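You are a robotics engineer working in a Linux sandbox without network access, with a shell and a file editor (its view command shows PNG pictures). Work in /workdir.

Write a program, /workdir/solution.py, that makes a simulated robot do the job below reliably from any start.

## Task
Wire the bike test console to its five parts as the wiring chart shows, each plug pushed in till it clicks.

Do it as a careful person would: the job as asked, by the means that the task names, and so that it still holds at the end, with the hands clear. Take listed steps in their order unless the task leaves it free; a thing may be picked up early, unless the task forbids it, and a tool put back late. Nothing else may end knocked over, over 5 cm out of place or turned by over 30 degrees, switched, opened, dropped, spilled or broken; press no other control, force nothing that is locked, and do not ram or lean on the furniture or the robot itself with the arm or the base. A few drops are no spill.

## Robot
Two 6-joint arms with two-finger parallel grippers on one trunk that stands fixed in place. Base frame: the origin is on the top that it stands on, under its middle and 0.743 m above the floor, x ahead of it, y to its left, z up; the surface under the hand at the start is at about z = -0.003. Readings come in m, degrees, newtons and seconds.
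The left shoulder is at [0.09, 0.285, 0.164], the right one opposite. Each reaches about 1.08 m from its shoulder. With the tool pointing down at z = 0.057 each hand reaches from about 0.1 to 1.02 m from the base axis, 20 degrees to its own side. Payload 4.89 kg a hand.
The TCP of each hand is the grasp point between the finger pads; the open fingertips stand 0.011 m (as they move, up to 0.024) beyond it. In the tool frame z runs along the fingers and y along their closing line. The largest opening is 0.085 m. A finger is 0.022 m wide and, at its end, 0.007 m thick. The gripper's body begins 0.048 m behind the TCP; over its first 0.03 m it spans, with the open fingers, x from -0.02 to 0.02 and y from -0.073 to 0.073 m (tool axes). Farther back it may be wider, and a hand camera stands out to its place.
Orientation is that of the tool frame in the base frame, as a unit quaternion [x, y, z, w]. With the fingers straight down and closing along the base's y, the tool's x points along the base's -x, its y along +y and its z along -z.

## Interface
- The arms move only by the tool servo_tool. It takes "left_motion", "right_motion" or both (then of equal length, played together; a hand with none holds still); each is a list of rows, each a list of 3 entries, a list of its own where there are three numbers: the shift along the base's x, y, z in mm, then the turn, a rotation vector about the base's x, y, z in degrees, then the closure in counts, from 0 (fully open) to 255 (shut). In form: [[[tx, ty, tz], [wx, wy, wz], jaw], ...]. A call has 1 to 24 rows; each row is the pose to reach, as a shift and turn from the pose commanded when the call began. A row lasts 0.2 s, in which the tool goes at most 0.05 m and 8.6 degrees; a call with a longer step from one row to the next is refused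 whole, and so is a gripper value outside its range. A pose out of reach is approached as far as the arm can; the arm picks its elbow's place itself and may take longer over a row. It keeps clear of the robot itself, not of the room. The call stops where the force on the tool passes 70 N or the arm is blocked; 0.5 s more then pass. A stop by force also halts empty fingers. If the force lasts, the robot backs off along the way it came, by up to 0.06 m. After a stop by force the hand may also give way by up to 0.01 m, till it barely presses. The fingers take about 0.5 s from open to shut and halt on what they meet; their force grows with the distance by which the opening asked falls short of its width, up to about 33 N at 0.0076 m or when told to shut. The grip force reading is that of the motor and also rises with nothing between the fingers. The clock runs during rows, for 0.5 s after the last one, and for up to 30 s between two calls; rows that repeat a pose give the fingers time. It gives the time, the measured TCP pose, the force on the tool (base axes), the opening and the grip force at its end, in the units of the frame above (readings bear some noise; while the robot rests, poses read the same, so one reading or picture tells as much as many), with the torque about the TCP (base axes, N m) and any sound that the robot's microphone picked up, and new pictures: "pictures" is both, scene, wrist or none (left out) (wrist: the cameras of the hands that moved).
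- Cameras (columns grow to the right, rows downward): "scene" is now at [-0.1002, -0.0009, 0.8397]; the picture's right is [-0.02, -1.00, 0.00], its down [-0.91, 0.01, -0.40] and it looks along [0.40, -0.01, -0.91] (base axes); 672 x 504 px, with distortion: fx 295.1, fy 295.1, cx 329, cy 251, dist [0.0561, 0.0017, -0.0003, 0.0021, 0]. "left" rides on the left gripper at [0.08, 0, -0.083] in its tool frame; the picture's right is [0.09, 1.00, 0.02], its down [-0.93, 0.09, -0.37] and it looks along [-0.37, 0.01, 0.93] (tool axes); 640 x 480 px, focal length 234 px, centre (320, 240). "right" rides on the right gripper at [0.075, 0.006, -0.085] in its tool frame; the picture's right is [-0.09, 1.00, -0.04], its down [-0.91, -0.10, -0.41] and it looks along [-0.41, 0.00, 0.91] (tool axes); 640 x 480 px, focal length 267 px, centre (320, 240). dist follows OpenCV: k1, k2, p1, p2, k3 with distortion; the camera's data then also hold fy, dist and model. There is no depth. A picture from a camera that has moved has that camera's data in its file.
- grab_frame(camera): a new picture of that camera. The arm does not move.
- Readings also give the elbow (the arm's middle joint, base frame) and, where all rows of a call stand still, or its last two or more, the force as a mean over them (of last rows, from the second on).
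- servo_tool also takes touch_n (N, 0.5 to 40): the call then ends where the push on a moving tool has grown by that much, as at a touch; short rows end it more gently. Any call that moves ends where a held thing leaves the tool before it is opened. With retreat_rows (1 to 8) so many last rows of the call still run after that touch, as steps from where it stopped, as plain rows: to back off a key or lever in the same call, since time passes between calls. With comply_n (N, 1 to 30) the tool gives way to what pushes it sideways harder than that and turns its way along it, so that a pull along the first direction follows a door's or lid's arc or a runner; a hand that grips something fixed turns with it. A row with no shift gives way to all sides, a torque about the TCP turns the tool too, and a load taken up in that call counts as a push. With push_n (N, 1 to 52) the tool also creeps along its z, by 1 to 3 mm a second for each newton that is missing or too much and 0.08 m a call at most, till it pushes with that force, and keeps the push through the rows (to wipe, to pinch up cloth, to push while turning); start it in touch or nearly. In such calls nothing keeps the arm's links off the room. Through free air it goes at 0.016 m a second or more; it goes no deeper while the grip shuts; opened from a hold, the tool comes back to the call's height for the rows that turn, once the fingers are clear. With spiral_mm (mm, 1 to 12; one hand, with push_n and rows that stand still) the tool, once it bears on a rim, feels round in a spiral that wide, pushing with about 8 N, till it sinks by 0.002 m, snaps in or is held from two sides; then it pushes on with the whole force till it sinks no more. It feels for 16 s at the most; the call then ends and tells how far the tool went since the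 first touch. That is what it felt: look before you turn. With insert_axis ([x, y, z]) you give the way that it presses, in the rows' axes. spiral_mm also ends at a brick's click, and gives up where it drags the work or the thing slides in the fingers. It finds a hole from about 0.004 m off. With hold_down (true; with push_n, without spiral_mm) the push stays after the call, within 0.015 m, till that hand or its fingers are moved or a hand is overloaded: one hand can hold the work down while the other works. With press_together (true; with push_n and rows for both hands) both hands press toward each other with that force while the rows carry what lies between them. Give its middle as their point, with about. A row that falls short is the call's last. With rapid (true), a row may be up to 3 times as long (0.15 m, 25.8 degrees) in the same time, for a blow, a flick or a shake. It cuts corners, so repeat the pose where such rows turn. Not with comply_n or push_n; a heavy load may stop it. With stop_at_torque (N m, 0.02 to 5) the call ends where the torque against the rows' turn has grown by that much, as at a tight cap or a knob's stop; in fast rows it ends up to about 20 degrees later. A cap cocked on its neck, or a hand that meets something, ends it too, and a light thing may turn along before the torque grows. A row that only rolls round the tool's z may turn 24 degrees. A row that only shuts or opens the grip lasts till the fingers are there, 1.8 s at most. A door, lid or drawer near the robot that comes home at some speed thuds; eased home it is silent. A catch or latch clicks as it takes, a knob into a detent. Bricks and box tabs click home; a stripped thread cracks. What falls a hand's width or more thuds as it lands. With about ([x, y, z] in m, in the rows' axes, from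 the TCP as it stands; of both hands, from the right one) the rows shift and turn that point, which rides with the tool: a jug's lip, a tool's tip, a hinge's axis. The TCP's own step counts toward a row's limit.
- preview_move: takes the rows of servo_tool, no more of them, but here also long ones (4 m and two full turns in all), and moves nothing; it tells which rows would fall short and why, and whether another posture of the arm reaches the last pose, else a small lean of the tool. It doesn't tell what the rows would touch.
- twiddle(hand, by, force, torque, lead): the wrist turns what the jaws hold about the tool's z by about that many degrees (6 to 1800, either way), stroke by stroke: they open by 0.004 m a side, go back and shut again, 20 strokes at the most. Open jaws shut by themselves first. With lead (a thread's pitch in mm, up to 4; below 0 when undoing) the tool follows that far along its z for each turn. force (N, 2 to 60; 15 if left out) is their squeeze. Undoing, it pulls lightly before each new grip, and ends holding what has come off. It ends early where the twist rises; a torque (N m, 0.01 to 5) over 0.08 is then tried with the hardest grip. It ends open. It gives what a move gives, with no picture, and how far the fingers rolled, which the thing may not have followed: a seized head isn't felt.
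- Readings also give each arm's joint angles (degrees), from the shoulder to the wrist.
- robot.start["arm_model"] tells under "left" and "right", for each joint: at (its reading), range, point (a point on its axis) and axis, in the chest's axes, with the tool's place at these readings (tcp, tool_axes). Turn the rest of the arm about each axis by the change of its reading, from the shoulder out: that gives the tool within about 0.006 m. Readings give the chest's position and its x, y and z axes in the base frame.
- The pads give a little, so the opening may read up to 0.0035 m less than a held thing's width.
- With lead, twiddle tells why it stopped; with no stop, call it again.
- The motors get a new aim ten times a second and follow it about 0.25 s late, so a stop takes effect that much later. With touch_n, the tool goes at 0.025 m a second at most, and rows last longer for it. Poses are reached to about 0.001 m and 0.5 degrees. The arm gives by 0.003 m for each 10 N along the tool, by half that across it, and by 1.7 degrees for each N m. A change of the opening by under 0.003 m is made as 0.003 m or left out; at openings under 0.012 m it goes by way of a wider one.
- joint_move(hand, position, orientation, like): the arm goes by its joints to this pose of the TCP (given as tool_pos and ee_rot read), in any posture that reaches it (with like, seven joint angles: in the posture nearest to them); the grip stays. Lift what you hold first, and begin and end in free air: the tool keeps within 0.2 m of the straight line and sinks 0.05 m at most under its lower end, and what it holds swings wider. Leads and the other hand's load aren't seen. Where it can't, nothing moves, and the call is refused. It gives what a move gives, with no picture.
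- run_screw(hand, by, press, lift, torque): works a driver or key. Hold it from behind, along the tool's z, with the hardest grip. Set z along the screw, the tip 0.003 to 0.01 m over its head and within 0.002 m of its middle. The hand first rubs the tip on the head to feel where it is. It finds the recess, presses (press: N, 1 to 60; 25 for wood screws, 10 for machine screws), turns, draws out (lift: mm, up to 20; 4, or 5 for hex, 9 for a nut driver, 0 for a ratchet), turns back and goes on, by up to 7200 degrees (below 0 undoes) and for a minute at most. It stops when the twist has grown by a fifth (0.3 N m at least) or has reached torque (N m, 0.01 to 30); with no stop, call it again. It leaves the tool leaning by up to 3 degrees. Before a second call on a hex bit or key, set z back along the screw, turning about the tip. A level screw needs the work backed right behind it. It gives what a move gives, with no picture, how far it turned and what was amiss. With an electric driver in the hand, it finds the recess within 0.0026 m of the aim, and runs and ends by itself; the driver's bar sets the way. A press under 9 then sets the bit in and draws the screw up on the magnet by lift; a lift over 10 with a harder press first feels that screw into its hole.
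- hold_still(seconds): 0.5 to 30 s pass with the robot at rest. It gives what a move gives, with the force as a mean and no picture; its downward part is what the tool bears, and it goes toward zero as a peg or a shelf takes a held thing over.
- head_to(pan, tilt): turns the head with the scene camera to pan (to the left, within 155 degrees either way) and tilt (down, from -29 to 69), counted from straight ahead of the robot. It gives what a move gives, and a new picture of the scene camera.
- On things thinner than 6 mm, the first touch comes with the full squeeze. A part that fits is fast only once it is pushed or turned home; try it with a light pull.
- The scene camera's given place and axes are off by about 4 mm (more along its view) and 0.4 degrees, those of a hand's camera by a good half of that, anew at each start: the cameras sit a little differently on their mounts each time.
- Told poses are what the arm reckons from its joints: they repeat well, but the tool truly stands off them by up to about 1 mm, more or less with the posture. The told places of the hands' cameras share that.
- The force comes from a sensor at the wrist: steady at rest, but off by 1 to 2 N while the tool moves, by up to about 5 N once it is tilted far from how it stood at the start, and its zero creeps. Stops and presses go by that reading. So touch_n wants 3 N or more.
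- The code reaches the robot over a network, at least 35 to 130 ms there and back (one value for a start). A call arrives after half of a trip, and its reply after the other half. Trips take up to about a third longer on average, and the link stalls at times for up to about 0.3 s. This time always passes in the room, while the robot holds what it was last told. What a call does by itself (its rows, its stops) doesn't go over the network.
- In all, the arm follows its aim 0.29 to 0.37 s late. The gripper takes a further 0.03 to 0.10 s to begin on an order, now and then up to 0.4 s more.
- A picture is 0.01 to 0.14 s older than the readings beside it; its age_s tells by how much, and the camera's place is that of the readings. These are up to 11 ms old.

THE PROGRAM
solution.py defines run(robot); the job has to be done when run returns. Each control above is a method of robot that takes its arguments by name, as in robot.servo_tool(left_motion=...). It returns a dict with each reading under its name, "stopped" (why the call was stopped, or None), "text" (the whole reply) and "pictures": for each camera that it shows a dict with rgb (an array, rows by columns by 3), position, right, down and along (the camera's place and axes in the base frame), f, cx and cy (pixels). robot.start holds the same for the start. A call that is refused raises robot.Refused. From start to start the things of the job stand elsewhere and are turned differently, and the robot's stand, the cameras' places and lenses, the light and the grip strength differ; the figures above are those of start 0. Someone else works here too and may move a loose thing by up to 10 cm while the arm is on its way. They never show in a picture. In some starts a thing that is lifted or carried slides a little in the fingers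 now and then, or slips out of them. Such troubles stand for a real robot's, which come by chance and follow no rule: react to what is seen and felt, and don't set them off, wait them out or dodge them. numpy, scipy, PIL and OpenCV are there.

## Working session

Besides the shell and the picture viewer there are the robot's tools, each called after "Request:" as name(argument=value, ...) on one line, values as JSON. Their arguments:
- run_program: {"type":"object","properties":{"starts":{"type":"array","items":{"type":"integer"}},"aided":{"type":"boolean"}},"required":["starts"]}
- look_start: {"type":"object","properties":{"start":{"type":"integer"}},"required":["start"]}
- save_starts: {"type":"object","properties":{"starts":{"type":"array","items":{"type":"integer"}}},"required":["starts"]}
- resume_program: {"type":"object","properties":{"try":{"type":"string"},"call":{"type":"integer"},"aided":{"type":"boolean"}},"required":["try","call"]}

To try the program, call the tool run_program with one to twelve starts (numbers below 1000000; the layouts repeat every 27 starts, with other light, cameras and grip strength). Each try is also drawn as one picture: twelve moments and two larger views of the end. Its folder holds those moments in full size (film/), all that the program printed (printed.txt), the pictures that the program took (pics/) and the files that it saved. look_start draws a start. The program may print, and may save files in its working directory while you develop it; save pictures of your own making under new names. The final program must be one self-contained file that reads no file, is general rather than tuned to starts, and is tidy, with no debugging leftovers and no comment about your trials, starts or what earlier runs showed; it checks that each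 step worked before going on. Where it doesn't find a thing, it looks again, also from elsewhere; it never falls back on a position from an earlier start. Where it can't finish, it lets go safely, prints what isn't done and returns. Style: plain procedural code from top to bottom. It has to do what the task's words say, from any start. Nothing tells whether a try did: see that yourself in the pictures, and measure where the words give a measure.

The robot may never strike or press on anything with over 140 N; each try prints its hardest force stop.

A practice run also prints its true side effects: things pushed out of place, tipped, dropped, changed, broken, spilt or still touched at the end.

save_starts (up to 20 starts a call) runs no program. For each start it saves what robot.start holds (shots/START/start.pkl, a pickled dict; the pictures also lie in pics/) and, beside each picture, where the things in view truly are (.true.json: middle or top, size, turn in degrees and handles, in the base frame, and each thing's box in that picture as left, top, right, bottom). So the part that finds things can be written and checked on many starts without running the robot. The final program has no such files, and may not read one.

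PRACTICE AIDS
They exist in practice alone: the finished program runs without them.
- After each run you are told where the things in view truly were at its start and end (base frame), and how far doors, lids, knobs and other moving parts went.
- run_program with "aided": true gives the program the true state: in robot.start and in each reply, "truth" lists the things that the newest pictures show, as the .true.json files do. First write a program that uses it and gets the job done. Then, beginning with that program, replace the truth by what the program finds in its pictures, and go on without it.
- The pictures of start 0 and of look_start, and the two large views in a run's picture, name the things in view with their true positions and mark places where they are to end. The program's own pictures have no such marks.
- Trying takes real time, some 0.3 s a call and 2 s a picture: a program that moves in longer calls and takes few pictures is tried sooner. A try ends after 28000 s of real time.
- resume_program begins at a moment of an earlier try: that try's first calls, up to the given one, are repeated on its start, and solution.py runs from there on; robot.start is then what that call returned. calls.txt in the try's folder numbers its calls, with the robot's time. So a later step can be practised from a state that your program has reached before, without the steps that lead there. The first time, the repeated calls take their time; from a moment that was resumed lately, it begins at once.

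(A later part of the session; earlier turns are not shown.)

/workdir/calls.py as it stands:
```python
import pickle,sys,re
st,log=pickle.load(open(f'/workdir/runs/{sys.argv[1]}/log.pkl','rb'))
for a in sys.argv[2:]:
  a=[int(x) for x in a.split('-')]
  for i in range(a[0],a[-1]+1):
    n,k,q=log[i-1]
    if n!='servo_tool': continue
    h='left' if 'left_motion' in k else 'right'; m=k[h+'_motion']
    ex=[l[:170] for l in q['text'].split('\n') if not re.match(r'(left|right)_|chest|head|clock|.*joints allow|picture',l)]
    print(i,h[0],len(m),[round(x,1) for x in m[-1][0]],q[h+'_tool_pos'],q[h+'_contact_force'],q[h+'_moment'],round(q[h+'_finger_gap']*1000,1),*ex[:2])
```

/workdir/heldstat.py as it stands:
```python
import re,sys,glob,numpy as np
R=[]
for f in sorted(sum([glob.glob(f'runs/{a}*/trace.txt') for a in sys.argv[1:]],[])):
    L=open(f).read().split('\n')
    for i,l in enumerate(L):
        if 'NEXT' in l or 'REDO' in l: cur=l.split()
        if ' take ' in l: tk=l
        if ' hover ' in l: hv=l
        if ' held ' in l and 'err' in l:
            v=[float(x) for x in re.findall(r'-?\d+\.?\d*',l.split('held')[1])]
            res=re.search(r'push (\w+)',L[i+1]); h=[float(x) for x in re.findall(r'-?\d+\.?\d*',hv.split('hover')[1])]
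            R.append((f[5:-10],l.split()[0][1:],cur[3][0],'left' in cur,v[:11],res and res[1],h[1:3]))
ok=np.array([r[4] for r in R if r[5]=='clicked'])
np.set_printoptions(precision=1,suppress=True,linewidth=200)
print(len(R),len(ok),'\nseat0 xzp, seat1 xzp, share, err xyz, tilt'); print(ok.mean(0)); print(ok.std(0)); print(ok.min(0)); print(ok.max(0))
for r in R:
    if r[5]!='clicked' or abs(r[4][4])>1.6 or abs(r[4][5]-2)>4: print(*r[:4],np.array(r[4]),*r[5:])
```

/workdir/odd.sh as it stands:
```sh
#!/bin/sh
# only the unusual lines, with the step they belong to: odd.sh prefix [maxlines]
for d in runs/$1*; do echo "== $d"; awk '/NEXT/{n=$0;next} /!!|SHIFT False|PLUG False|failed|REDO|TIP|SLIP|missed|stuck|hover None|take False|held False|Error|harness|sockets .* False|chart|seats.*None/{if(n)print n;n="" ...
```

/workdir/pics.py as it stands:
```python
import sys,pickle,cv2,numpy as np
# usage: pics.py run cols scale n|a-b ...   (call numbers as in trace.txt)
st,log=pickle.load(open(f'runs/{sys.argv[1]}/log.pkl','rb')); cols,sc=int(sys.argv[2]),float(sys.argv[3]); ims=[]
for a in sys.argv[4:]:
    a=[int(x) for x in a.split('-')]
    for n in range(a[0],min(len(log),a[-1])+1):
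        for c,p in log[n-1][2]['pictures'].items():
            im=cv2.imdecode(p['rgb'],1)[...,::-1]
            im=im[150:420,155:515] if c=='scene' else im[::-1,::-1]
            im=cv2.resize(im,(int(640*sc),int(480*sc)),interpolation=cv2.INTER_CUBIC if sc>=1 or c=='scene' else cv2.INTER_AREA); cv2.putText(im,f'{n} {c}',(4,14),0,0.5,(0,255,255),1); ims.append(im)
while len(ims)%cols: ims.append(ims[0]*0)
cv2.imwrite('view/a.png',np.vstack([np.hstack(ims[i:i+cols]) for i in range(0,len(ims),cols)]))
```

View /workdir/view/a.png

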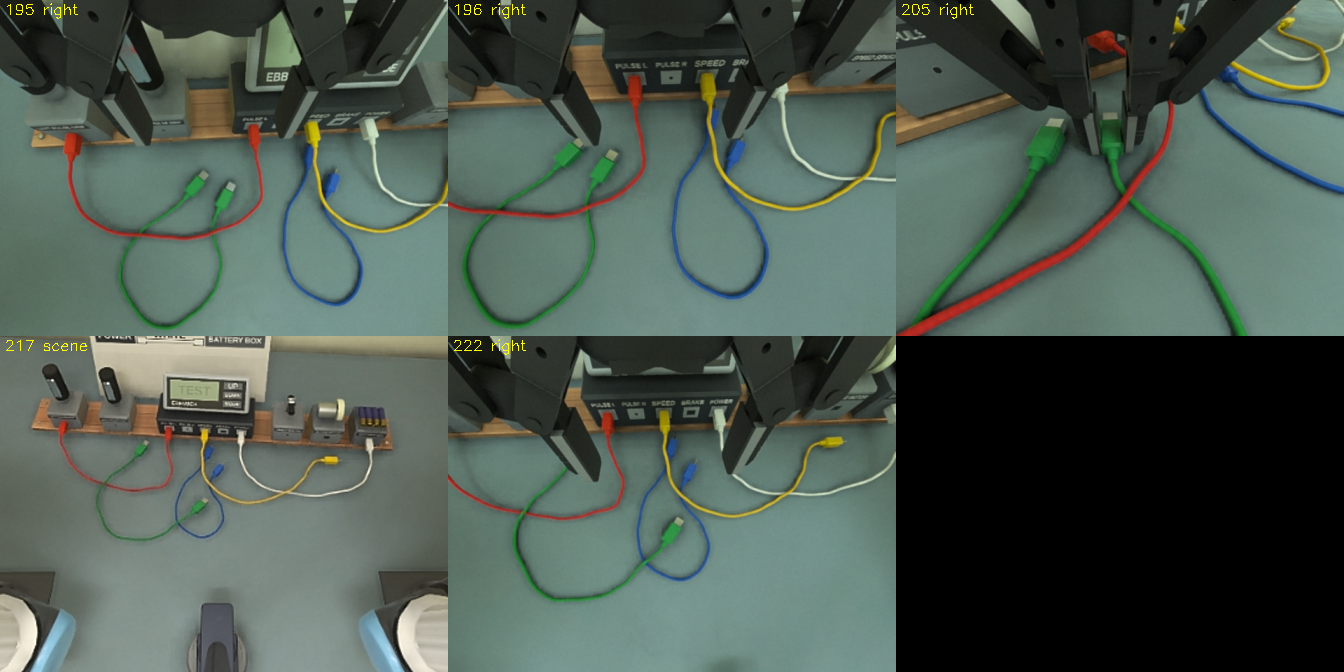

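Request:
run_program(starts=[28,31,33,34,36,38,39,40,57,62], aided=true)

```text
start 28: the program ran to its end; ended at 685 s after 457 calls; force stops 0; side effects: none; picture: runs/015_start28/film.png
truly, at the start (base frame, m): red lead middle [0.206, 0.23, -0.002]; red plug middle [0.311, 0.326, 0.001], turned -50.0 degrees; red plug middle [0.286, 0.258, 0.001], turned -54.0 degrees; blue lead middle [0.24, 0.002, -0.004]; blue plug middle [0.35, 0.042, 0.001], turned -82.0 degrees; blue plug middle [0.357, -0.005, 0.001], turned -83.0 degrees; yellow lead middle [0.26, -0.338, -0.004]; yellow plug middle [0.415, -0.303, 0.001], turned -81.0 degrees; yellow plug middle [0.328, -0.357, 0.001], turned -83.0 degrees; green lead middle [0.237, 0.153, -0.002]; green plug middle [0.307, 0.134, 0.001], turned -136.0 degrees; green plug middle [0.36, 0.079, 0.001], turned -113.0 degrees; white lead middle [0.288, -0.054, -0.001]; white plug middle [0.432, -0.025, 0.001], turned -75.0 degrees; white plug middle [0.374, -0.077, 0.001], turned -101.0 degrees; wiring chart middle [0.656, 0.044, 0.195], turned -77.0 degrees
truly, at the end (base frame, m): red lead middle [0.307, 0.172, 0.017]; red plug middle [0.374, 0.322, 0.035], turned -76.0 degrees; red plug middle [0.432, 0.083, 0.035], turned -77.0 degrees; blue lead middle [0.312, 0.095, 0.011]; blue plug middle [0.402, 0.206, 0.035], turned -76.0 degrees; blue plug middle [0.442, 0.043, 0.035], turned -77.0 degrees; yellow lead middle [0.369, -0.124, 0.01]; yellow plug middle [0.452, 0.002, 0.035], turned -76.0 degrees; yellow plug middle [0.496, -0.183, 0.035], turned -77.0 degrees; green lead middle [0.384, -0.173, 0.013]; green plug middle [0.461, -0.039, 0.035], turned -76.0 degrees; green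 plug middle [0.516, -0.27, 0.035], turned -77.0 degrees; white lead middle [0.413, -0.246, 0.012]; white plug middle [0.469, -0.081, 0.035], turned -76.0 degrees; white plug middle [0.537, -0.363, 0.035], turned -77.0 degrees
All ten plugs clicked and are seen in their sockets.

start 31: the program ran to its end; ended at 704 s after 422 calls; force stops 0; side effects: none; picture: runs/015_start31/film.png
truly, at the start (base frame, m): red lead middle [0.207, 0.259, 0.001]; red plug middle [0.323, 0.302, 0.005], turned -80.0 degrees; red plug middle [0.304, 0.276, 0.005], turned -61.0 degrees; blue lead middle [0.243, -0.015, 0.003]; blue plug middle [0.343, 0.044, 0.005], turned -84.0 degrees; blue plug middle [0.357, 0.0, 0.005], turned -64.0 degrees; yellow lead middle [0.272, -0.427, 0.001]; yellow plug middle [0.361, -0.36, 0.005], turned -75.0 degrees; yellow plug middle [0.399, -0.421, 0.005], turned -72.0 degrees; green lead middle [0.217, 0.103, 0.004]; green plug middle [0.294, 0.21, 0.005], turned -66.0 degrees; green plug middle [0.34, 0.11, 0.005], turned -67.0 degrees; white lead middle [0.366, -0.267, 0.001]; white plug middle [0.469, -0.248, 0.005], turned -108.0 degrees; white plug middle [0.486, -0.32, 0.005], turned -94.0 degrees; wiring chart middle [0.649, -0.014, 0.192], turned -76.0 degrees
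truly, at the end (base frame, m): red lead middle [0.295, 0.137, 0.015]; red plug middle [0.365, 0.282, 0.039], turned -76.0 degrees; red plug middle [0.425, 0.041, 0.039], turned -77.0 degrees; blue lead middle [0.307, 0.051, 0.016]; blue plug middle [0.394, 0.165, 0.039], turned -76.0 degrees; blue plug middle [0.434, 0.001, 0.039], turned -77.0 degrees; yellow lead middle [0.36, -0.158, 0.015]; yellow plug middle [0.444, -0.038, 0.039], turned -76.0 degrees; yellow plug middle [0.489, -0.223, 0.039], turned -77.0 degrees; green lead middle [0.377, -0.22, 0.02]; green plug middle [0.453, -0.078, 0.039], turned -76.0 degrees; green plug middle [0.51, -0.31, 0.039], turned -77.0 degrees; white lead middle [0.407, -0.282, 0.013]; white plug middle [0.461, -0.118, 0.038], turned -76.0 degrees; white plug middle [0.53, -0.403, 0.038], turned -76.0 degrees
All ten plugs clicked and are seen in their sockets.

start 33: the program ran to its end; ended at 926 s after 553 calls; force stops 0; side effects: none; picture: runs/015_start33/film.png
truly, at the start (base frame, m): red lead middle [0.297, 0.371, -0.001]; red plug middle [0.267, 0.497, 0.003], turned -7.0 degrees; red plug middle [0.4, 0.467, 0.003], turned -10.0 degrees; blue lead middle [0.251, 0.063, 0.0]; blue plug middle [0.307, 0.128, 0.003], turned -60.0 degrees; blue plug middle [0.412, 0.071, 0.003], turned -92.0 degrees; yellow lead middle [0.303, -0.156, 0.002]; yellow plug middle [0.426, -0.129, 0.003], turned -108.0 degrees; yellow plug middle [0.386, -0.287, 0.003], turned -114.0 degrees; green lead middle [0.289, 0.236, -0.001]; green plug middle [0.415, 0.215, 0.003], turned -105.0 degrees; green plug middle [0.374, 0.159, 0.003], turned -122.0 degrees; white lead middle [0.27, -0.029, 0.0];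 white plug middle [0.384, -0.004, 0.003], turned -89.0 degrees; white plug middle [0.38, -0.048, 0.003], turned -89.0 degrees; wiring chart middle [0.66, 0.09, 0.208], turned -87.0 degrees
truly, at the end (base frame, m): red lead middle [0.33, 0.314, 0.012]; red plug middle [0.428, 0.437, 0.037], turned -86.0 degrees; red plug middle [0.441, 0.19, 0.037], turned -87.0 degrees; blue lead middle [0.328, 0.232, 0.013]; blue plug middle [0.434, 0.317, 0.037], turned -87.0 degrees; blue plug middle [0.443, 0.149, 0.037], turned -87.0 degrees; yellow lead middle [0.338, 0.005, 0.013]; yellow plug middle [0.445, 0.108, 0.037], turned -87.0 degrees; yellow plug middle [0.454, -0.082, 0.037], turned -87.0 degrees; green lead middle [0.345, -0.065, 0.013]; green plug middle [0.446, 0.066, 0.037], turned -85.0 degrees; green plug middle [0.458, -0.172, 0.037], turned -87.0 degrees; white lead middle [0.362, -0.108, 0.023]; white plug middle [0.461, -0.267, 0.037], turned -88.0 degrees; white plug middle [0.447, 0.026, 0.037], turned 93.0 degrees
All ten plugs clicked and are seen in their sockets.

start 34: the program ran to its end; ended at 1093 s after 656 calls; force stops 0; side effects: none; picture: runs/015_start34/film.png
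truly, at the start (base frame, m): red lead middle [0.272, 0.401, -0.002]; red plug middle [0.408, 0.382, 0.002], turned -114.0 degrees; red plug middle [0.341, 0.362, 0.002], turned -66.0 degrees; blue lead middle [0.269, 0.066, -0.002]; blue plug middle [0.395, 0.057, 0.002], turned -83.0 degrees; blue plug middle [0.352, -0.014, 0.002], turned -98.0 degrees; yellow lead middle [0.216, -0.274, -0.002]; yellow plug middle [0.337, -0.229, 0.002], turned -76.0 degrees; yellow plug middle [0.332, -0.334, 0.002], turned -110.0 degrees; green lead middle [0.276, 0.237, -0.002]; green plug middle [0.38, 0.285, 0.002], turned -76.0 degrees; green plug middle [0.409, 0.198, 0.002], turned -99.0 degrees; white lead middle [0.15, -0.089, -0.002]; white plug middle [0.259, -0.017, 0.002], turned -78.0 degrees; white plug middle [0.26, -0.123, 0.002], turned -50.0 degrees; wiring chart middle [0.644, -0.047, 0.198], turned -106.0 degrees
truly, at the end (base frame, m): red lead middle [0.398, 0.295, 0.012]; red plug middle [0.526, 0.382, 0.036], turned -103.0 degrees; red plug middle [0.468, 0.143, 0.036], turned -104.0 degrees; blue lead middle [0.363, 0.204, 0.011]; blue plug middle [0.497, 0.266, 0.036], turned -104.0 degrees; blue plug middle [0.458, 0.102, 0.036], turned -104.0 degrees; yellow lead middle [0.334, 0.028, 0.013]; yellow plug middle [0.448, 0.061, 0.036], turned -104.0 degrees; yellow plug middle [0.402, -0.123, 0.036], turned -104.0 degrees; green lead middle [0.31, -0.093, 0.01]; green plug middle [0.437, 0.02, 0.036], turned -102.0 degrees; green plug middle [0.381, -0.21, 0.036], turned -104.0 degrees; white lead middle [0.301, -0.131, 0.014]; white plug middle [0.426, -0.02, 0.036], turned -103.0 degrees; white plug middle [0.357, -0.302, 0.036], turned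 -105.0 degrees
All ten plugs clicked and are seen in their sockets.

start 36: the program ran to its end; ended at 1475 s after 855 calls; force stops 4, the hardest at 99 N; side effects: none; picture: runs/015_start36/film.png
truly, at the start (base frame, m): red lead middle [0.269, 0.442, 0.0]; red plug middle [0.348, 0.438, 0.003], turned -110.0 degrees; red plug middle [0.378, 0.361, 0.004], turned -161.0 degrees; blue lead middle [0.255, 0.081, -0.001]; blue plug middle [0.402, 0.001, 0.003], turned -112.0 degrees; blue plug middle [0.282, 0.034, 0.003], turned -116.0 degrees; yellow lead middle [0.222, -0.112, 0.0]; yellow plug middle [0.314, -0.184, 0.003], turned -138.0 degrees; yellow plug middle [0.277, -0.216, 0.003], turned -142.0 degrees; green lead middle [0.315, 0.255, -0.001]; green plug middle [0.438, 0.17, 0.003], turned -124.0 degrees; green plug middle [0.359, 0.198, 0.003], turned -119.0 degrees; white lead middle [0.246, -0.097, 0.0]; white plug middle [0.36, -0.103, 0.003], turned -105.0 degrees; white plug middle [0.348, -0.149, 0.003], turned -104.0 degrees; wiring chart middle [0.649, 0.032, 0.19], turned -102.0 degrees
truly, at the end (base frame, m): red lead middle [0.411, 0.279, 0.032]; red plug middle [0.464, 0.145, 0.036], turned -103.0 degrees; red plug middle [0.519, 0.39, 0.036], turned -103.0 degrees; blue lead middle [0.364, 0.201, 0.028]; blue plug middle [0.455, 0.106, 0.036], turned 77.0 degrees; blue plug middle [0.492, 0.273, 0.036], turned -103.0 degrees; yellow lead middle [0.319, 0.0, 0.013]; yellow plug middle [0.445, 0.068, 0.036], turned -102.0 degrees; yellow plug middle [0.404, -0.118, 0.036], turned -103.0 degrees; green lead middle [0.323, -0.035, 0.022]; green plug middle [0.437, 0.029, 0.036], turned -102.0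 degrees; green plug middle [0.383, -0.205, 0.037], turned -102.0 degrees; white lead middle [0.305, -0.135, 0.013]; white plug middle [0.427, -0.01, 0.037], turned -102.0 degrees; white plug middle [0.361, -0.297, 0.037], turned -104.0 degrees
All ten plugs clicked and are seen in their sockets.

start 38: the program ran to its end; ended at 711 s after 398 calls; force stops 0; side effects: none; picture: runs/015_start38/film.png
truly, at the start (base frame, m): red lead middle [0.258, 0.34, -0.003]; red plug middle [0.373, 0.419, 0.001], turned -54.0 degrees; red plug middle [0.374, 0.331, 0.001], turned -88.0 degrees; blue lead middle [0.284, 0.063, -0.001]; blue plug middle [0.366, 0.075, 0.002], turned -93.0 degrees; blue plug middle [0.406, 0.059, 0.001], turned -83.0 degrees; yellow lead middle [0.355, -0.325, -0.003]; yellow plug middle [0.394, -0.227, 0.001], turned -38.0 degrees; yellow plug middle [0.479, -0.257, 0.001], turned -64.0 degrees; green lead middle [0.232, 0.109, -0.003]; green plug middle [0.278, 0.202, 0.001], turned -58.0 degrees; green plug middle [0.339, 0.169, 0.002], turned -37.0 degrees; white lead middle [0.325, -0.09, -0.003]; white plug middle [0.463, -0.126, 0.001], turned -121.0 degrees; white plug middle [0.383, -0.147, 0.001], turned -99.0 degrees; wiring chart middle [0.664, 0.043, 0.183], turned -84.0 degrees
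truly, at the end (base frame, m): red lead middle [0.333, 0.207, 0.011]; red plug middle [0.418, 0.356, 0.035], turned -82.0 degrees; red plug middle [0.448, 0.111, 0.035], turned -83.0 degrees; blue lead middle [0.343, 0.175, 0.013]; blue plug middle [0.432, 0.237, 0.035], turned -83.0 degrees; blue plug middle [0.453, 0.07, 0.035], turned -83.0 degrees; yellow lead middle [0.361, -0.097, 0.013]; yellow plug middle [0.458, 0.029, 0.035], turned -83.0 degrees; yellow plug middle [0.481, -0.16, 0.035], turned -83.0 degrees; green lead middle [0.373, -0.136, 0.013]; green plug middle [0.463, -0.013, 0.035], turned -82.0 degrees; green plug middle [0.492, -0.249, 0.035], turned -83.0 degrees; white lead middle [0.394, -0.213, 0.01]; white plug middle [0.466, -0.054, 0.035], turned -83.0 degrees; white plug middle [0.502, -0.343, 0.035], turned -84.0 degrees
All ten plugs clicked and are seen in their sockets.

start 39: the program ran to its end; ended at 788 s after 479 calls; force stops 0; side effects: none; picture: runs/015_start39/film.png
truly, at the start (base frame, m): red lead middle [0.226, 0.342, -0.004]; red plug middle [0.37, 0.333, 0.0], turned -98.0 degrees; red plug middle [0.277, 0.355, 0.0], turned -57.0 degrees; blue lead middle [0.239, 0.056, -0.004]; blue plug middle [0.354, 0.111, 0.0], turned -70.0 degrees; blue plug middle [0.357, -0.016, 0.0], turned -116.0 degrees; yellow lead middle [0.225, -0.219, -0.003]; yellow plug middle [0.337, -0.268, 0.0], turned -129.0 degrees; yellow plug middle [0.287, -0.314, 0.0], turned -121.0 degrees; green lead middle [0.3, 0.251, -0.004]; green plug middle [0.423, 0.25, 0.0], turned -129.0 degrees; green plug middle [0.393, 0.213, 0.0], turned -129.0 degrees; white lead middle [0.254, -0.146, -0.001]; white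 plug middle [0.348, -0.097, 0.0], turned -53.0 degrees; white plug middle [0.365, -0.123, 0.0], turned -71.0 degrees; wiring chart middle [0.646, -0.043, 0.202], turned -101.0 degrees
truly, at the end (base frame, m): red lead middle [0.402, 0.208, 0.04]; red plug middle [0.458, 0.092, 0.033], turned -101.0 degrees; red plug middle [0.503, 0.339, 0.033], turned -100.0 degrees; blue lead middle [0.357, 0.155, 0.009]; blue plug middle [0.482, 0.221, 0.033], turned -100.0 degrees; blue plug middle [0.451, 0.053, 0.033], turned -100.0 degrees; yellow lead middle [0.318, -0.06, 0.01]; yellow plug middle [0.444, 0.014, 0.033], turned -100.0 degrees; yellow plug middle [0.409, -0.172, 0.033], turned -101.0 degrees; green lead middle [0.309, -0.138, 0.012]; green plug middle [0.436, -0.025, 0.034], turned -101.0 degrees; green plug middle [0.392, -0.261, 0.033], turned -101.0 degrees; white lead middle [0.312, -0.193, 0.008]; white plug middle [0.427, -0.064, 0.033], turned -100.0 degrees; white plug middle [0.373, -0.354, 0.033], turned -101.0 degrees
All ten plugs clicked and are seen in their sockets.

start 40: the program ran to its end; ended at 848 s after 480 calls; force stops 0; side effects: none; picture: runs/015_start40/film.png
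truly, at the start (base frame, m): red lead middle [0.108, 0.259, -0.006]; red plug middle [0.229, 0.222, -0.002], turned -126.0 degrees; red plug middle [0.199, 0.227, -0.002], turned -110.0 degrees; blue lead middle [0.286, -0.157, -0.006]; blue plug middle [0.372, -0.118, -0.002], turned -50.0 degrees; blue plug middle [0.432, -0.187, -0.002], turned -77.0 degrees; yellow lead middle [0.329, -0.365, -0.006]; yellow plug middle [0.411, -0.269, -0.002], turned -62.0 degrees; yellow plug middle [0.459, -0.371, -0.002], turned -80.0 degrees; green lead middle [0.204, 0.124, -0.006]; green plug middle [0.289, 0.178, -0.002], turned -87.0 degrees; green plug middle [0.337, 0.13, -0.002], turned -95.0 degrees; white lead middle [0.241, -0.319, -0.005]; white plug middle [0.283, -0.252, -0.002], turned -43.0 degrees; white plug middle [0.356, -0.233, -0.002], turned -52.0 degrees; wiring chart middle [0.618, 0.004, 0.186], turned -76.0 degrees
truly, at the end (base frame, m): red lead middle [0.268, 0.115, 0.008]; red plug middle [0.334, 0.273, 0.031], turned -75.0 degrees; red plug middle [0.395, 0.032, 0.031], turned -76.0 degrees; blue lead middle [0.274, 0.048, 0.008]; blue plug middle [0.363, 0.157, 0.031], turned -76.0 degrees; blue plug middle [0.405, -0.008, 0.031], turned -75.0 degrees; yellow lead middle [0.327, -0.145, 0.02]; yellow plug middle [0.415, -0.047, 0.031], turned -76.0 degrees; yellow plug middle [0.46, -0.231, 0.031], turned -76.0 degrees; green lead middle [0.348, -0.223, 0.009]; green plug middle [0.424, -0.086, 0.032], turned -76.0 degrees; green plug middle [0.482, -0.319, 0.031], turned -77.0 degrees; white lead middle [0.388, -0.255, 0.02]; white plug middle [0.431, -0.126, 0.031], turned -78.0 degrees; white plug middle [0.502, -0.411, 0.031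], turned -79.0 degrees
All ten plugs clicked and are seen in their sockets.

start 57: the program ran to its end; ended at 928 s after 582 calls; force stops 0; side effects: none; picture: runs/015_start57/film.png
truly, at the start (base frame, m): red lead middle [0.259, 0.356, 0.0]; red plug middle [0.348, 0.459, 0.005], turned -42.0 degrees; red plug middle [0.367, 0.384, 0.005], turned -65.0 degrees; blue lead middle [0.249, -0.022, 0.0]; blue plug middle [0.319, 0.075, 0.005], turned -43.0 degrees; blue plug middle [0.369, 0.017, 0.005], turned -68.0 degrees; yellow lead middle [0.298, -0.21, 0.0]; yellow plug middle [0.444, -0.2, 0.005], turned -67.0 degrees; yellow plug middle [0.381, -0.229, 0.005], turned -94.0 degrees; green lead middle [0.218, 0.136, 0.0]; green plug middle [0.288, 0.16, 0.005], turned -96.0 degrees; green plug middle [0.367, 0.146, 0.005], turned -90.0 degrees; white lead middle [0.28, -0.151, 0.003]; white plug middle [0.392, -0.105, 0.005], turned -74.0 degrees; white plug middle [0.385, -0.138, 0.005], turned -56.0 degrees; wiring chart middle [0.659, 0.081, 0.203], turned -85.0 degrees
truly, at the end (base frame, m): red lead middle [0.368, 0.307, 0.036]; red plug middle [0.44, 0.144, 0.039], turned -86.0 degrees; red plug middle [0.417, 0.389, 0.039], turned -85.0 degrees; blue lead middle [0.325, 0.178, 0.015]; blue plug middle [0.428, 0.27, 0.039], turned -84.0 degrees; blue plug middle [0.445, 0.102, 0.039], turned -85.0 degrees; yellow lead middle [0.346, -0.05, 0.015]; yellow plug middle [0.449, 0.06, 0.039], turned -84.0 degrees; yellow plug middle [0.466, -0.129, 0.039], turned -85.0 degrees; green lead middle [0.355, -0.093, 0.014]; green plug middle [0.452, 0.018, 0.039], turned -83.0 degrees; green plug middle [0.474,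 -0.218, 0.039], turned -85.0 degrees; white lead middle [0.374, -0.176, 0.019]; white plug middle [0.454, -0.023, 0.039], turned -84.0 degrees; white plug middle [0.482, -0.313, 0.039], turned -85.0 degrees
All ten plugs clicked and are seen in their sockets.

start 62: the program ran to its end; ended at 795 s after 434 calls; force stops 0; side effects: none; picture: runs/015_start62/film.png
truly, at the start (base frame, m): red lead middle [0.371, 0.443, 0.0]; red plug middle [0.466, 0.376, 0.005], turned -175.0 degrees; red plug middle [0.435, 0.37, 0.005], turned -114.0 degrees; blue lead middle [0.339, 0.078, 0.001]; blue plug middle [0.471, 0.029, 0.005], turned -104.0 degrees; blue plug middle [0.409, 0.021, 0.005], turned -117.0 degrees; yellow lead middle [0.291, -0.355, 0.0]; yellow plug middle [0.36, -0.252, 0.005], turned -39.0 degrees; yellow plug middle [0.393, -0.296, 0.005], turned -55.0 degrees; green lead middle [0.33, 0.204, 0.0]; green plug middle [0.434, 0.24, 0.005], turned -90.0 degrees; green plug middle [0.454, 0.132, 0.005], turned -125.0 degrees; white lead middle [0.245, -0.085, 0.0]; white plug middle [0.362, -0.145, 0.005], turned -115.0 degrees; white plug middle [0.318, -0.162, 0.005], turned -132.0 degrees; wiring chart middle [0.705, -0.03, 0.198], turned -99.0 degrees
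truly, at the end (base frame, m): red lead middle [0.421, 0.145, 0.026]; red plug middle [0.526, 0.287, 0.039], turned -98.0 degrees; red plug middle [0.489, 0.044, 0.039], turned -98.0 degrees; blue lead middle [0.386, 0.119, 0.017]; blue plug middle [0.508, 0.168, 0.039], turned -99.0 degrees; blue plug middle [0.483, 0.002, 0.039], turned -99.0 degrees; yellow lead middle [0.348, -0.134, 0.016]; yellow plug middle [0.476, -0.039, 0.039], turned -99.0 degrees; yellow plug middle [0.447, -0.227, 0.039], turned -99.0 degrees; green lead middle [0.348, -0.18, 0.017]; green plug middle [0.469, -0.081, 0.039], turned -98.0 degrees; green plug middle [0.433, -0.316, 0.039], turned -99.0 degrees; white lead middle [0.347, -0.253, 0.014]; white plug middle [0.461, -0.123, 0.039], turned -98.0 degrees; white plug middle [0.417, -0.409, 0.039], turned -99.0 degrees
All ten plugs clicked and are seen in their sockets.
```

```bash
cd /workdir; mkdir -p src/parts_v2 && cp parts/*.py src/parts_v2/; ./odd.sh 015_start36 70 125
```

```text
== runs/015_start36
[180 t292] NEXT red [-106, 226, -85] -> 0 left  0.3
[197 t326]     push missed  -12.8/4 -12.6/14 side [-0.6 -0.1] [-0.0  3.7]
[345 t547] NEXT blue [-58, -72, -175] -> 6 right DRAW 1.2
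[356 t572]   SHIFT False goal to [-150, 5, -23]
[360 t575] NEXT blue [-58, -72, -175] -> 6 right DRAW 1.2
[371 t600]   SHIFT False goal to [-165, 9, -8]
[377 t604] NEXT blue [-126, -110, -25] -> 6 left DRAW 2.5
[392 t626]   !! stopped in row 6 (left hand): touch
[394 t628]   !! stopped in row 4 (left hand): touch
[398 t638]   !! stopped in row 16 (left hand): touch
[400 t644]   !! stopped in row 3 (left hand): touch
[402 t647]   !! stopped in row 3 (left hand): touch
[404 t649]   !! stopped in row 4 (left hand): touch
[405 t651]   PLUG False
[406 t651]   !! stopped in row 5 (left hand): the force on the tool passed its limit at 94 N (the readings are from after the
[407 t654]   !! stopped in row 3 (left hand): the force on the tool passed its limit at 85 N (the readings are from after the
[435 t690] NEXT blue [-114, -72, -25] -> 6 left DRAW 2.5
[449 t706]   !! stopped in row 24 (left hand): touch
[451 t712]   !! stopped in row 4 (left hand): touch
[455 t723]   !! stopped in row 14 (left hand): touch
[457 t728]   !! stopped in row 3 (left hand): touch
[459 t730]   !! stopped in row 3 (left hand): touch
[461 t732]   !! stopped in row 4 (left hand): touch
[462 t735]   PLUG False
[463 t735]   !! stopped in row 5 (left hand): the force on the tool passed its limit at 86 N (the readings are from after the
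[464 t737]   !! stopped in row 3 (left hand): the force on the tool passed its limit at 99 N (the readings are from after the
[532 t853] NEXT blue [-118, 98, -70] -> 1 left  0.0
[544 t873]   !! stopped in row 12 (left hand): touch
[570 t921] NEXT blue [-82, 58, -70] -> 1 left  0.0
[582 t941]   !! stopped in row 11 (left hand): touch
[590 t955] NEXT blue [-112, 44, -85] -> 1 left  0.0
[602 t975]   !! stopped in row 11 (left hand): touch
[610 t989] NEXT blue [-84, 54, -77] -> 1 left  0.0
[633 t1036]   !! None ['heard: pop']
[655 t1090] REDO blue
[675 t1118]     push stuck  -3.3/10 -3.2/15 -1.1/14 -0.0/22 0.2/28 0.2/28 0.4/38 0.5/41 0.5/42 2.4/43 4.6/44 3.7/4 side [ 0.3
[687 t1144] NEXT blue [-124, 94, -77] -> 1 left  0.0
[699 t1163]   !! stopped in row 13 (left hand): touch
[747 t1246] NEXT blue [-150, 52, -100] -> 1 left  0.0
[759 t1267]   !! stopped in row 12 (left hand): touch
[767 t1282] NEXT blue [-162, 28, -100] -> 1 left  0.0
[779 t1302]   !! stopped in row 11 (left hand): touch
[790 t1331]   !! None ['heard: pop']
[812 t1385] REDO blue
```

```bash
cd /workdir && python3 calls.py 015_start36 390-412 | sed 's/stops so far.* N stopped/stopped/; s/stopped in row.*/STOP/' | cut -c1-125; python3 pics.py 015_start36 4 0.6 346-347 358 361 373 378 389-436 | head -3; sed -n '/^\[532 /,/^\[690 /p' runs/015_start36/trace.txt | grep -vE "look|!!" | cut -c1-125 | head -42
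```

```text
391 l 24 [12.6, 53.1, 61.1] [0.3099, 0.0468, 0.0848] [-0.5, -0.8, -0.6] [0.04, -0.1, 0.05] 12.7
392 l 24 [27.4, 115.8, 0.2] [0.3151, 0.0652, 0.0848] [0.4, -2.8, -0.9] [-0.03, -0.06, 0.06] 12.7 STOP
394 l 14 [-45.4, 45.5, 0.7] [0.3129, 0.067, 0.0861] [1.2, -5.2, -1.2] [-0.1, -0.09, 0.08] 12.7 STOP
395 l 24 [0.1, -0.1, -47.7] [0.3119, 0.0675, 0.038] [0.7, -3.2, 0.4] [-0.05, -0.02, 0.05] 12.7
396 l 6 [0.0, -0.0, -11.9] [0.3129, 0.0673, 0.0267] [0.8, -4.8, 2.2] [-0.04, -0.05, 0.07] 12.7
397 l 1 [0.0, 0.0, 0.0] [0.3133, 0.0663, 0.0272] [0.9, -2.6, 0.9] [-0.04, -0.11, 0.02] 24.0
398 l 24 [0.0, 0.0, 110.9] [0.3129, 0.0665, 0.0871] [1.2, -4.1, -0.8] [0.0, -0.1, 0.07] 24.0 STOP
399 l 9 [0.1, 0.4, -40.7] [0.3126, 0.0677, 0.0463] [0.2, -1.6, 0.2] [-0.05, -0.06, 0.04] 34.3
400 l 24 [-26.5, 14.0, 86.1] [0.3095, 0.069, 0.0468] [1.3, -3.4, 0.0] [-0.05, -0.11, 0.05] 34.3 STOP
401 l 1 [3.5, -2.1, -0.4] [0.3127, 0.0673, 0.0466] [-0.4, -1.2, 0.1] [-0.02, -0.1, 0.04] 34.3
402 l 24 [-12.5, 40.5, 71.7] [0.3127, 0.0705, 0.047] [0.7, -3.7, -0.3] [-0.07, -0.08, 0.1] 34.3 STOP
403 l 1 [0.3, -3.6, -0.6] [0.3125, 0.0666, 0.0451] [-0.1, -1.3, 0.0] [-0.02, -0.06, 0.04] 34.3
404 l 24 [-40.5, -12.5, 71.7] [0.3062, 0.0641, 0.046] [1.9, -3.3, 0.3] [0.0, -0.13, 0.03] 34.3 STOP
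405 l 2 [6.8, 2.8, 0.4] [0.312, 0.0666, 0.0465] [0.2, -2.5, -0.4] [-0.05, -0.09, 0.07] 34.3
406 l 14 [-13.0, 113.1, 573.6] [0.3273, 0.0547, 0.1424] [13.1, -10.9, -15.5] [-0.41, -0.31, -0.16] 28.8 STOP
407 l 12 [-27.3, 125.3, 477.6] [0.3372, 0.0473, 0.1599] [0.0, -1.6, -3.1] [0.09, -0.1, 0.06] 31.7 STOP
408 l 12 [-37.2, 132.7, 460.1] [0.2981, 0.1809, 0.6273] [0.3, 0.6, -0.3] [-0.07, 0.07, 0.0] 34.1 stops so far: 2, the hardest
[532 t853] NEXT blue [-118, 98, -70] -> 1 left  0.0
[534 t860]   no room [ 11.0 -21.3  -0.0]
[539 t864]     hover [ 10.6 -19.6  -0.0] [1.0, 0.99, 0.96] err [-0.3  0.2 -0.1] tilt 72
[542 t870]     take True lean 0 step 0 w/gap/tips [12.8 18.8  1.0] read 13.2
[547 t884]   SHIFT True  to [-116, 67, -63]
[552 t888] NEXT blue [-112, 66, -77] -> 1 left  0.0
[554 t894]   no room [  9.6 -21.9   0.0]
[559 t898]     hover [  9.9 -20.8   0.0] [0.98, 0.99, 0.99] err [ 0.3  0.0 -0.0] tilt 70
[562 t904]     take True lean 0 step 0 w/gap/tips [12.8 18.8  1.0] read 12.7
[567 t918]   SHIFT True  to [-86, 60, -60]
[570 t921] NEXT blue [-82, 58, -70] -> 1 left  0.0
[572 t928]   no room [ 10.1 -24.8   0.0]
[577 t931]     hover [ 10.2 -22.3   0.0] [0.97, 0.99, 0.99] err [-0.3  0.1  0.1] tilt 69
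[580 t938]     take True lean 0 step 0 w/gap/tips [12.8 18.8  1.0] read 13.2
[585 t952]   SHIFT True  to [-116, 46, -76]
[590 t955] NEXT blue [-112, 44, -85] -> 1 left  0.0
[592 t961]   no room [ 10.3 -24.8   0.0]
[597 t966]     hover [ 10.0 -22.8   0.0] [0.97, 1.0, 0.99] err [-0.3 -0.1 -0.1] tilt 68
[600 t972]     take True lean 0 step 0 w/gap/tips [12.8 18.8  1.0] read 12.7
[605 t986]   SHIFT True  to [-87, 56, -66]
[610 t989] NEXT blue [-84, 54, -77] -> 1 left  0.0
[612 t996]   no room [ 10.2 -24.7   0.0]
[617 t999]     hover [ 10.4 -23.4   0.0] [0.97, 0.98, 1.0] err [ 0.5  0.3 -0.8] tilt 68
[620 t1006]     take True lean 0 step 0 w/gap/tips [12.8 18.8  1.0] read 12.7
[625 t1019]   SHIFT True  to [-129, 31, -85]
[627 t1027] seats left {6: 0.5}
[628 t1029]     hover [38.9 -0.0 -0.0] [0.99, 0.98] err [ 0.4 -0.3 -0.6] tilt 90
[631 t1036]     take True lean 15 step 0 w/gap/tips [12.8 21.9 26.7] read 12.7
[641 t1070]     held True [ 0.7  0.2 -0.4] -> [ 1.1 -0.2  1.0] 0.55  err [ 0.5 -0.0 -0.2] tilt 90 
[651 t1079]     push clicked  -11.2/1 -9.8/4 -8.9/8 -6.2/9 -5.1/15 -4.3/19 -1.0/17* 0.1/20 0.0/2 side [-0.0 -0.4] [-0.3 -0.9]
[654 t1087]   PLUG True
[655 t1090] REDO blue
[658 t1098] seats left {0: 1.1, 2: 1.2, 3: 3.4, 4: 1.3}
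[659 t1100]     hover [38.9 -0.0 -0.0] [0.99, 0.78] err [0.2 0.1 0.4] tilt 91
[662 t1106]     take True lean 8 step 0 w/gap/tips [15.6 24.9 26.6] read 15.6
[675 t1118]     push stuck  -3.3/10 -3.2/15 -1.1/14 -0.0/22 0.2/28 0.2/28 0.4/38 0.5/41 0.5/42 2.4/43 4.6/44 3.7/4 side [ 0.3
[680 t1134] seats left {5: 0.7, 6: 0.3}
[682 t1141] seats right {7: -0.2, 8: 0.1, 9: 0.9}
[687 t1144] NEXT blue [-124, 94, -77] -> 1 left  0.0
[689 t1150]   no room [ 11.9 -20.6  -0.0]
[694 t1154]     hover [ 11.5 -20.5  -0.0] [0.99, 0.99, 0.97] err [0.2 0.8 0.6] tilt 72
[697 t1160]     take True lean 0 step 0 w/gap/tips [12.8 18.8  3.7] read 13.2
```

View /workdir/view/a.png

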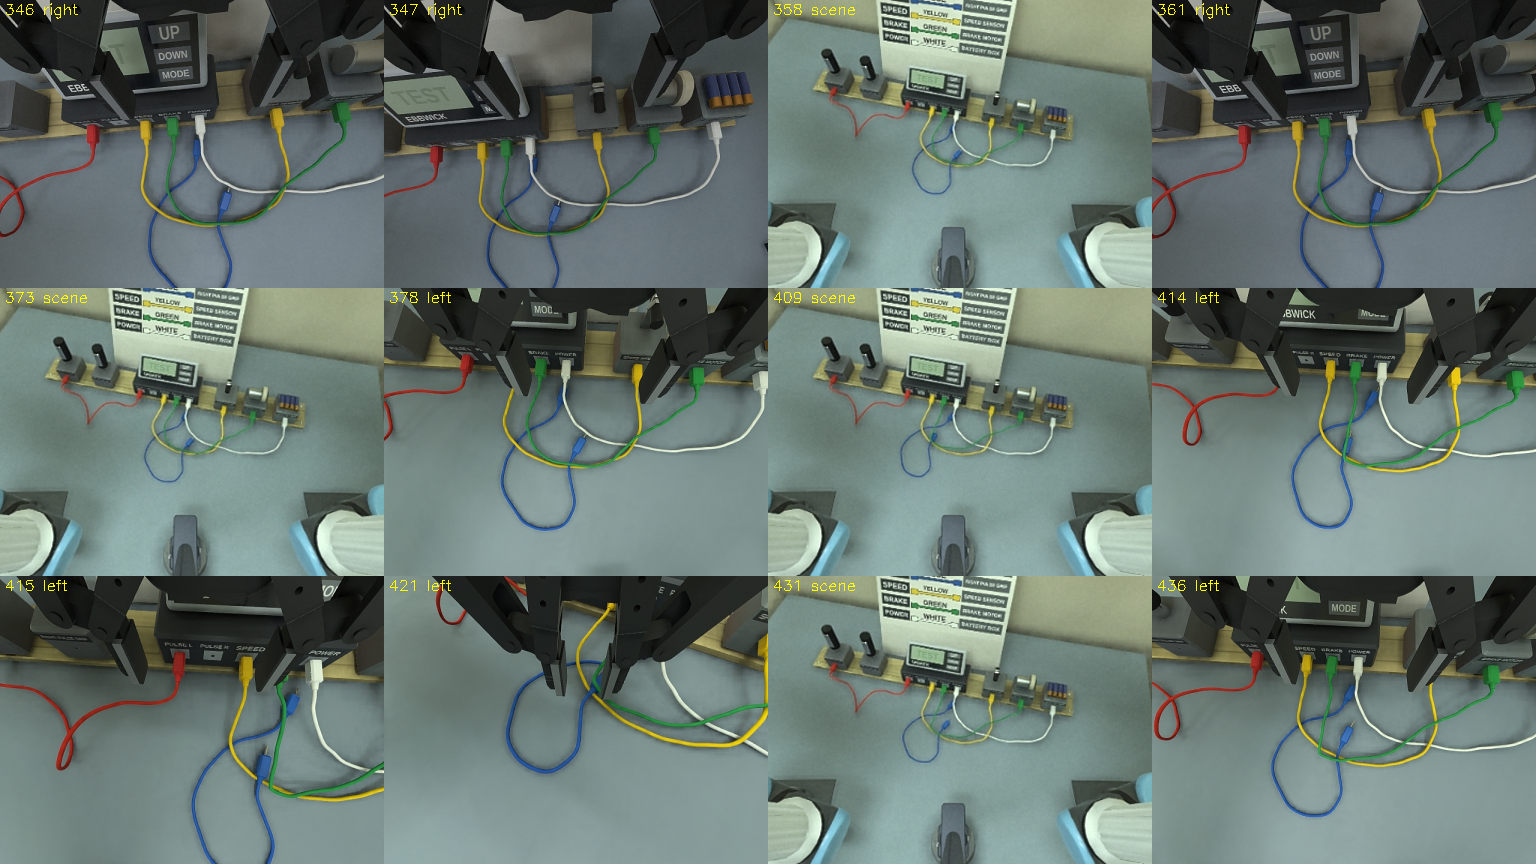

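```bash
cd /workdir && sed -n '/^\[345 /,/^\[377 /p' runs/015_start36/trace.txt | grep take | cut -c1-125; for s in 28 31 33 34 38 39 40 57 62; do ./odd.sh 015_start$s 22 105 | grep -v "^==" | sed "s/^/$s /; s/ t[0-9]*\]//; s/stopped in //"; done | head -75
```

```text
[352 t563]     take True lean 0 step 24 w/gap/tips [ 3.5 14.0  0.5] read 0.0
[367 t592]     take True lean 0 step 27 w/gap/tips [ 3.5 14.0  0.5] read 0.0
28 [210 NEXT blue [-106, 78, -59] -> 1 left  5.0
28 [219   !! row 10 (left hand): touch
28 [305 NEXT green [-134, -70, 99] -> 3 right  0.7
28 [318     held True [0.7 0.6 3.9] -> [1.5 0.1 6.6] 0.78 SLIP err [ 1.1  0.5 -2.5] tilt 93 hole [0.5 
28 [383 NEXT red [-86, 246, 61] -> 5 left  0.0
28 [401     push missed  -14.2/7 -14.1/14 side [ 0.3 -0.8] [-1.2  2.0]
28 [415   !! row 6 (left hand): touch
31 [243 NEXT green [-132, 82, 91] -> 3 right  0.7
31 [252   !! row 11 (right hand): touch
33 [211 NEXT red [-114, 252, 50] -> 5 left  0.0
33 [232     push missed  -13.0/7 -12.9/15 side [-0.2 -0.1] [2.5 4.4]
33 [281 NEXT white [-76, -50, -18] -> 9 right  2.6
33 [292   !! row 10 (right hand): touch
33 [296   SHIFT False  to [-71, -56, -22]
33 [301 NEXT white [-74, -60, -18] -> 9 right  2.6
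33 [310   !! row 8 (right hand): touch
33 [310     take False lean 0 step 0 w/gap/tips [13.2 19.2  1.0] read 19.2
33 [313   SHIFT False  to [-92, -45, -22]
34 [214 NEXT green [-100, -96, 104] -> 3 left  6.0
34 [226   !! row 13 (left hand): touch
34 [310 NEXT yellow [-76, -184, -24] -> 7 right  6.0
34 [326     push missed  -13.9/6 -13.8/13 side [ 0.7 -0.3] [0.0 2.8]
34 [453 NEXT blue [-88, -106, -9] -> 6 left DRAW 1.2
34 [463   !! row 11 (left hand): touch
34 [498 NEXT blue [-108, -36, 6] -> 6 left DRAW 0.5
34 [513   !! row 12 (left hand): touch
34 [516   !! row 23 (left hand): touch
34 [519   PLUG False
34 [586 NEXT blue [-126, 24, -76] -> 1 left  0.7
34 [595   !! row 6 (left hand): touch
34 [595     take False lean 0 step 0 w/gap/tips [13.5 19.5  1.0] read 19.5
34 [598   SHIFT False  to [-120, 20, -74]
39 [203 NEXT white [-54, -146, -4] -> 9 right  0.0
39 [220     push missed  -7.9/5 -7.7/12 side [-0.1  0.5] [0.7 2.9]
39 [337 NEXT green [-80, 188, -27] -> 8 right DRAW 6.2
39 [360   !! row 22 (right hand): touch
39 [366   !! row 19 (right hand): touch
39 [369   PLUG False
40 [381 NEXT green [-90, -88, 39] -> 3 right  0.7
40 [390   !! row 11 (right hand): touch
40 [396   SHIFT False  to [-125, -120, 18]
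40 [401 NEXT green [-92, -86, 46] -> 3 right  0.7
40 [414   !! row 4 (right hand): touch
40 [416   !! row 7 (right hand): touch
40 [420   !! row 10 (right hand): touch
40 [422   !! row 9 (right hand): touch
40 [424   !! row 6 (right hand): touch
40 [427   PLUG False
57 [116 NEXT red [-74, 258, -66] -> 0 left  1.5
57 [133     push missed  -13.5/4 -13.2/12 side [0.2 0.2] [-0.1  3.1]
57 [234 NEXT white [-36, -130, 47] -> 4 right  1.5
57 [245   SHIFT False goal to [-43, -125, 49]
57 [382 NEXT yellow [-84, -196, -36] -> 7 right  3.2
57 [398     push missed  -13.8/5 -13.6/14 side [0.1 0.1] [0.0 2.5]
57 [420 NEXT blue [-134, 8, 32] -> 6 left DRAW 0.5
57 [442   !! row 14 (left hand): touch
57 [447   !! row 13 (left hand): touch
57 [450   PLUG False
57 [458 NEXT blue [-78, 298, 39] -> 6 left DRAW 0.5
57 [470   !! row 10 (left hand): touch
57 [485 NEXT blue [-92, 274, 32] -> 6 left DRAW 0.5
57 [501   !! row 12 (left hand): touch
57 [503   !! row 4 (left hand): touch
57 [507   PLUG False
62 [258 NEXT green [-120, 76, -59] -> 3 right  0.7
62 [267   !! row 9 (right hand): touch
62 [267     take False lean 0 step 0 w/gap/tips [16.6 22.6  5.5] read 22.4
62 [270   SHIFT False  to [-118, 66, 95]
```

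```bash
cd /workdir && grep -h "take True" runs/01[2-5]*/trace.txt | grep " 3.5 14" | sed 's/.*read //' | sort -n | uniq -c | tr '\n' ';'; echo; python3 - <<'E'
import re,glob,numpy as np,collections
D=collections.defaultdict(list)
for f in glob.glob('runs/01[3-5]*/trace.txt'):
    miss=0
    for l in open(f):
        if 'NEXT' in l: c=l.split()[3]; s=int(l.split('-> ')[1][0]); miss=0
        if ' held ' in l: h=re.search(r'hole \[(.*)\]',l); h=[float(x) for x in h[1].split()] if h else [np.nan]*2
        if 'push missed' in l:
            miss+=1
            if miss==1: D['missed'].append([0,0]+h)
        m=re.search(r'push clicked.*side \[(.*?)\]',l)
        if m and not miss: D[c].append([float(x) for x in m[1].split()]+h)
np.set_printoptions(precision=2,suppress=True)
for k,v in D.items(): print(k,len(v),np.nanmean(v,0),np.nanstd(v,0))
E
python3 heldstat.py 015 | grep -E "missed|stuck|^\[|^[0-9]+ [0-9]+" | cut -c1-130
```

```text
      3 0.0;      1 1.9;      4 2.0;      2 2.4;     10 2.5;      6 2.7;      1 2.8;      9 2.9;      8 3.1;     21 3.2;      6 3.3;      1 3.6;
red 31 [-0.29  0.14 -0.14  0.06] [0.32 0.55 0.2  0.25]
yellow 32 [ 0.17  0.11  0.07 -0.04] [0.34 0.53 0.27 0.22]
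white 33 [ 0.16 -0.46  0.1   0.02] [0.5  0.42 0.38 0.23]
missed 14 [ 0.    0.   -0.05 -0.  ] [0.   0.   0.42 0.23]
green 36 [-0.02 -0.03 -0.07 -0.15] [0.39 0.8  0.37 0.32]
blue 38 [-0.14 -0.23 -0.13 -0.01] [0.26 0.42 0.16 0.27]
102 95 
[ 0.6 -0.5  0.4  1.1 -1.   2.4  0.7  0.4  0.1 -0.  90.4]
[0.4 0.5 1.4 0.7 0.7 1.6 0.1 0.6 0.4 0.7 1.5]
[-0.5 -2.1 -4.6 -0.4 -2.2 -2.1  0.5 -1.  -0.9 -2.5 87. ]
[ 1.6  0.9  3.9  2.6  0.9  6.6  0.9  2.4  1.1  1.7 98. ]
015_start28 398 r True [ 0.1 -0.9 -0.1  0.3 -0.9 -0.1  0.5 -0.8 -0.5  1.9 90. ] missed [-10.9, -0.0]
015_start33 229 r True [-0.1 -1.3 -0.6  0.1 -1.7 -0.1  0.7  0.   0.5  1.9 90. ] missed [-0.0, 0.0]
015_start34 323 y False [ 0.6 -1.  -0.1  1.1 -1.1  0.6  0.7  0.5 -0.2  0.8 88. ] missed [-0.0, 0.0]
015_start36 194 r True [-0.  -0.   1.1 -0.8 -2.4  1.8  0.6  0.8  0.4  2.8 91. ] missed [-6.1, 0.0]
015_start39 217 w False [ 0.5 -0.9  0.2  1.5 -1.2 -1.5  0.5 -0.7  0.2  1.  90. ] missed [0.0, -18.8]
015_start57 130 r True [ 0.6 -0.6  1.6  1.2 -1.7  3.   0.8  0.5  0.2  1.4 89. ] missed [-9.2, -0.0]
015_start57 395 y False [ 0.4 -1.6  0.4  1.4 -3.2  3.3  0.8  0.3  1.3  1.6 89. ] missed [-0.0, -0.0]
```

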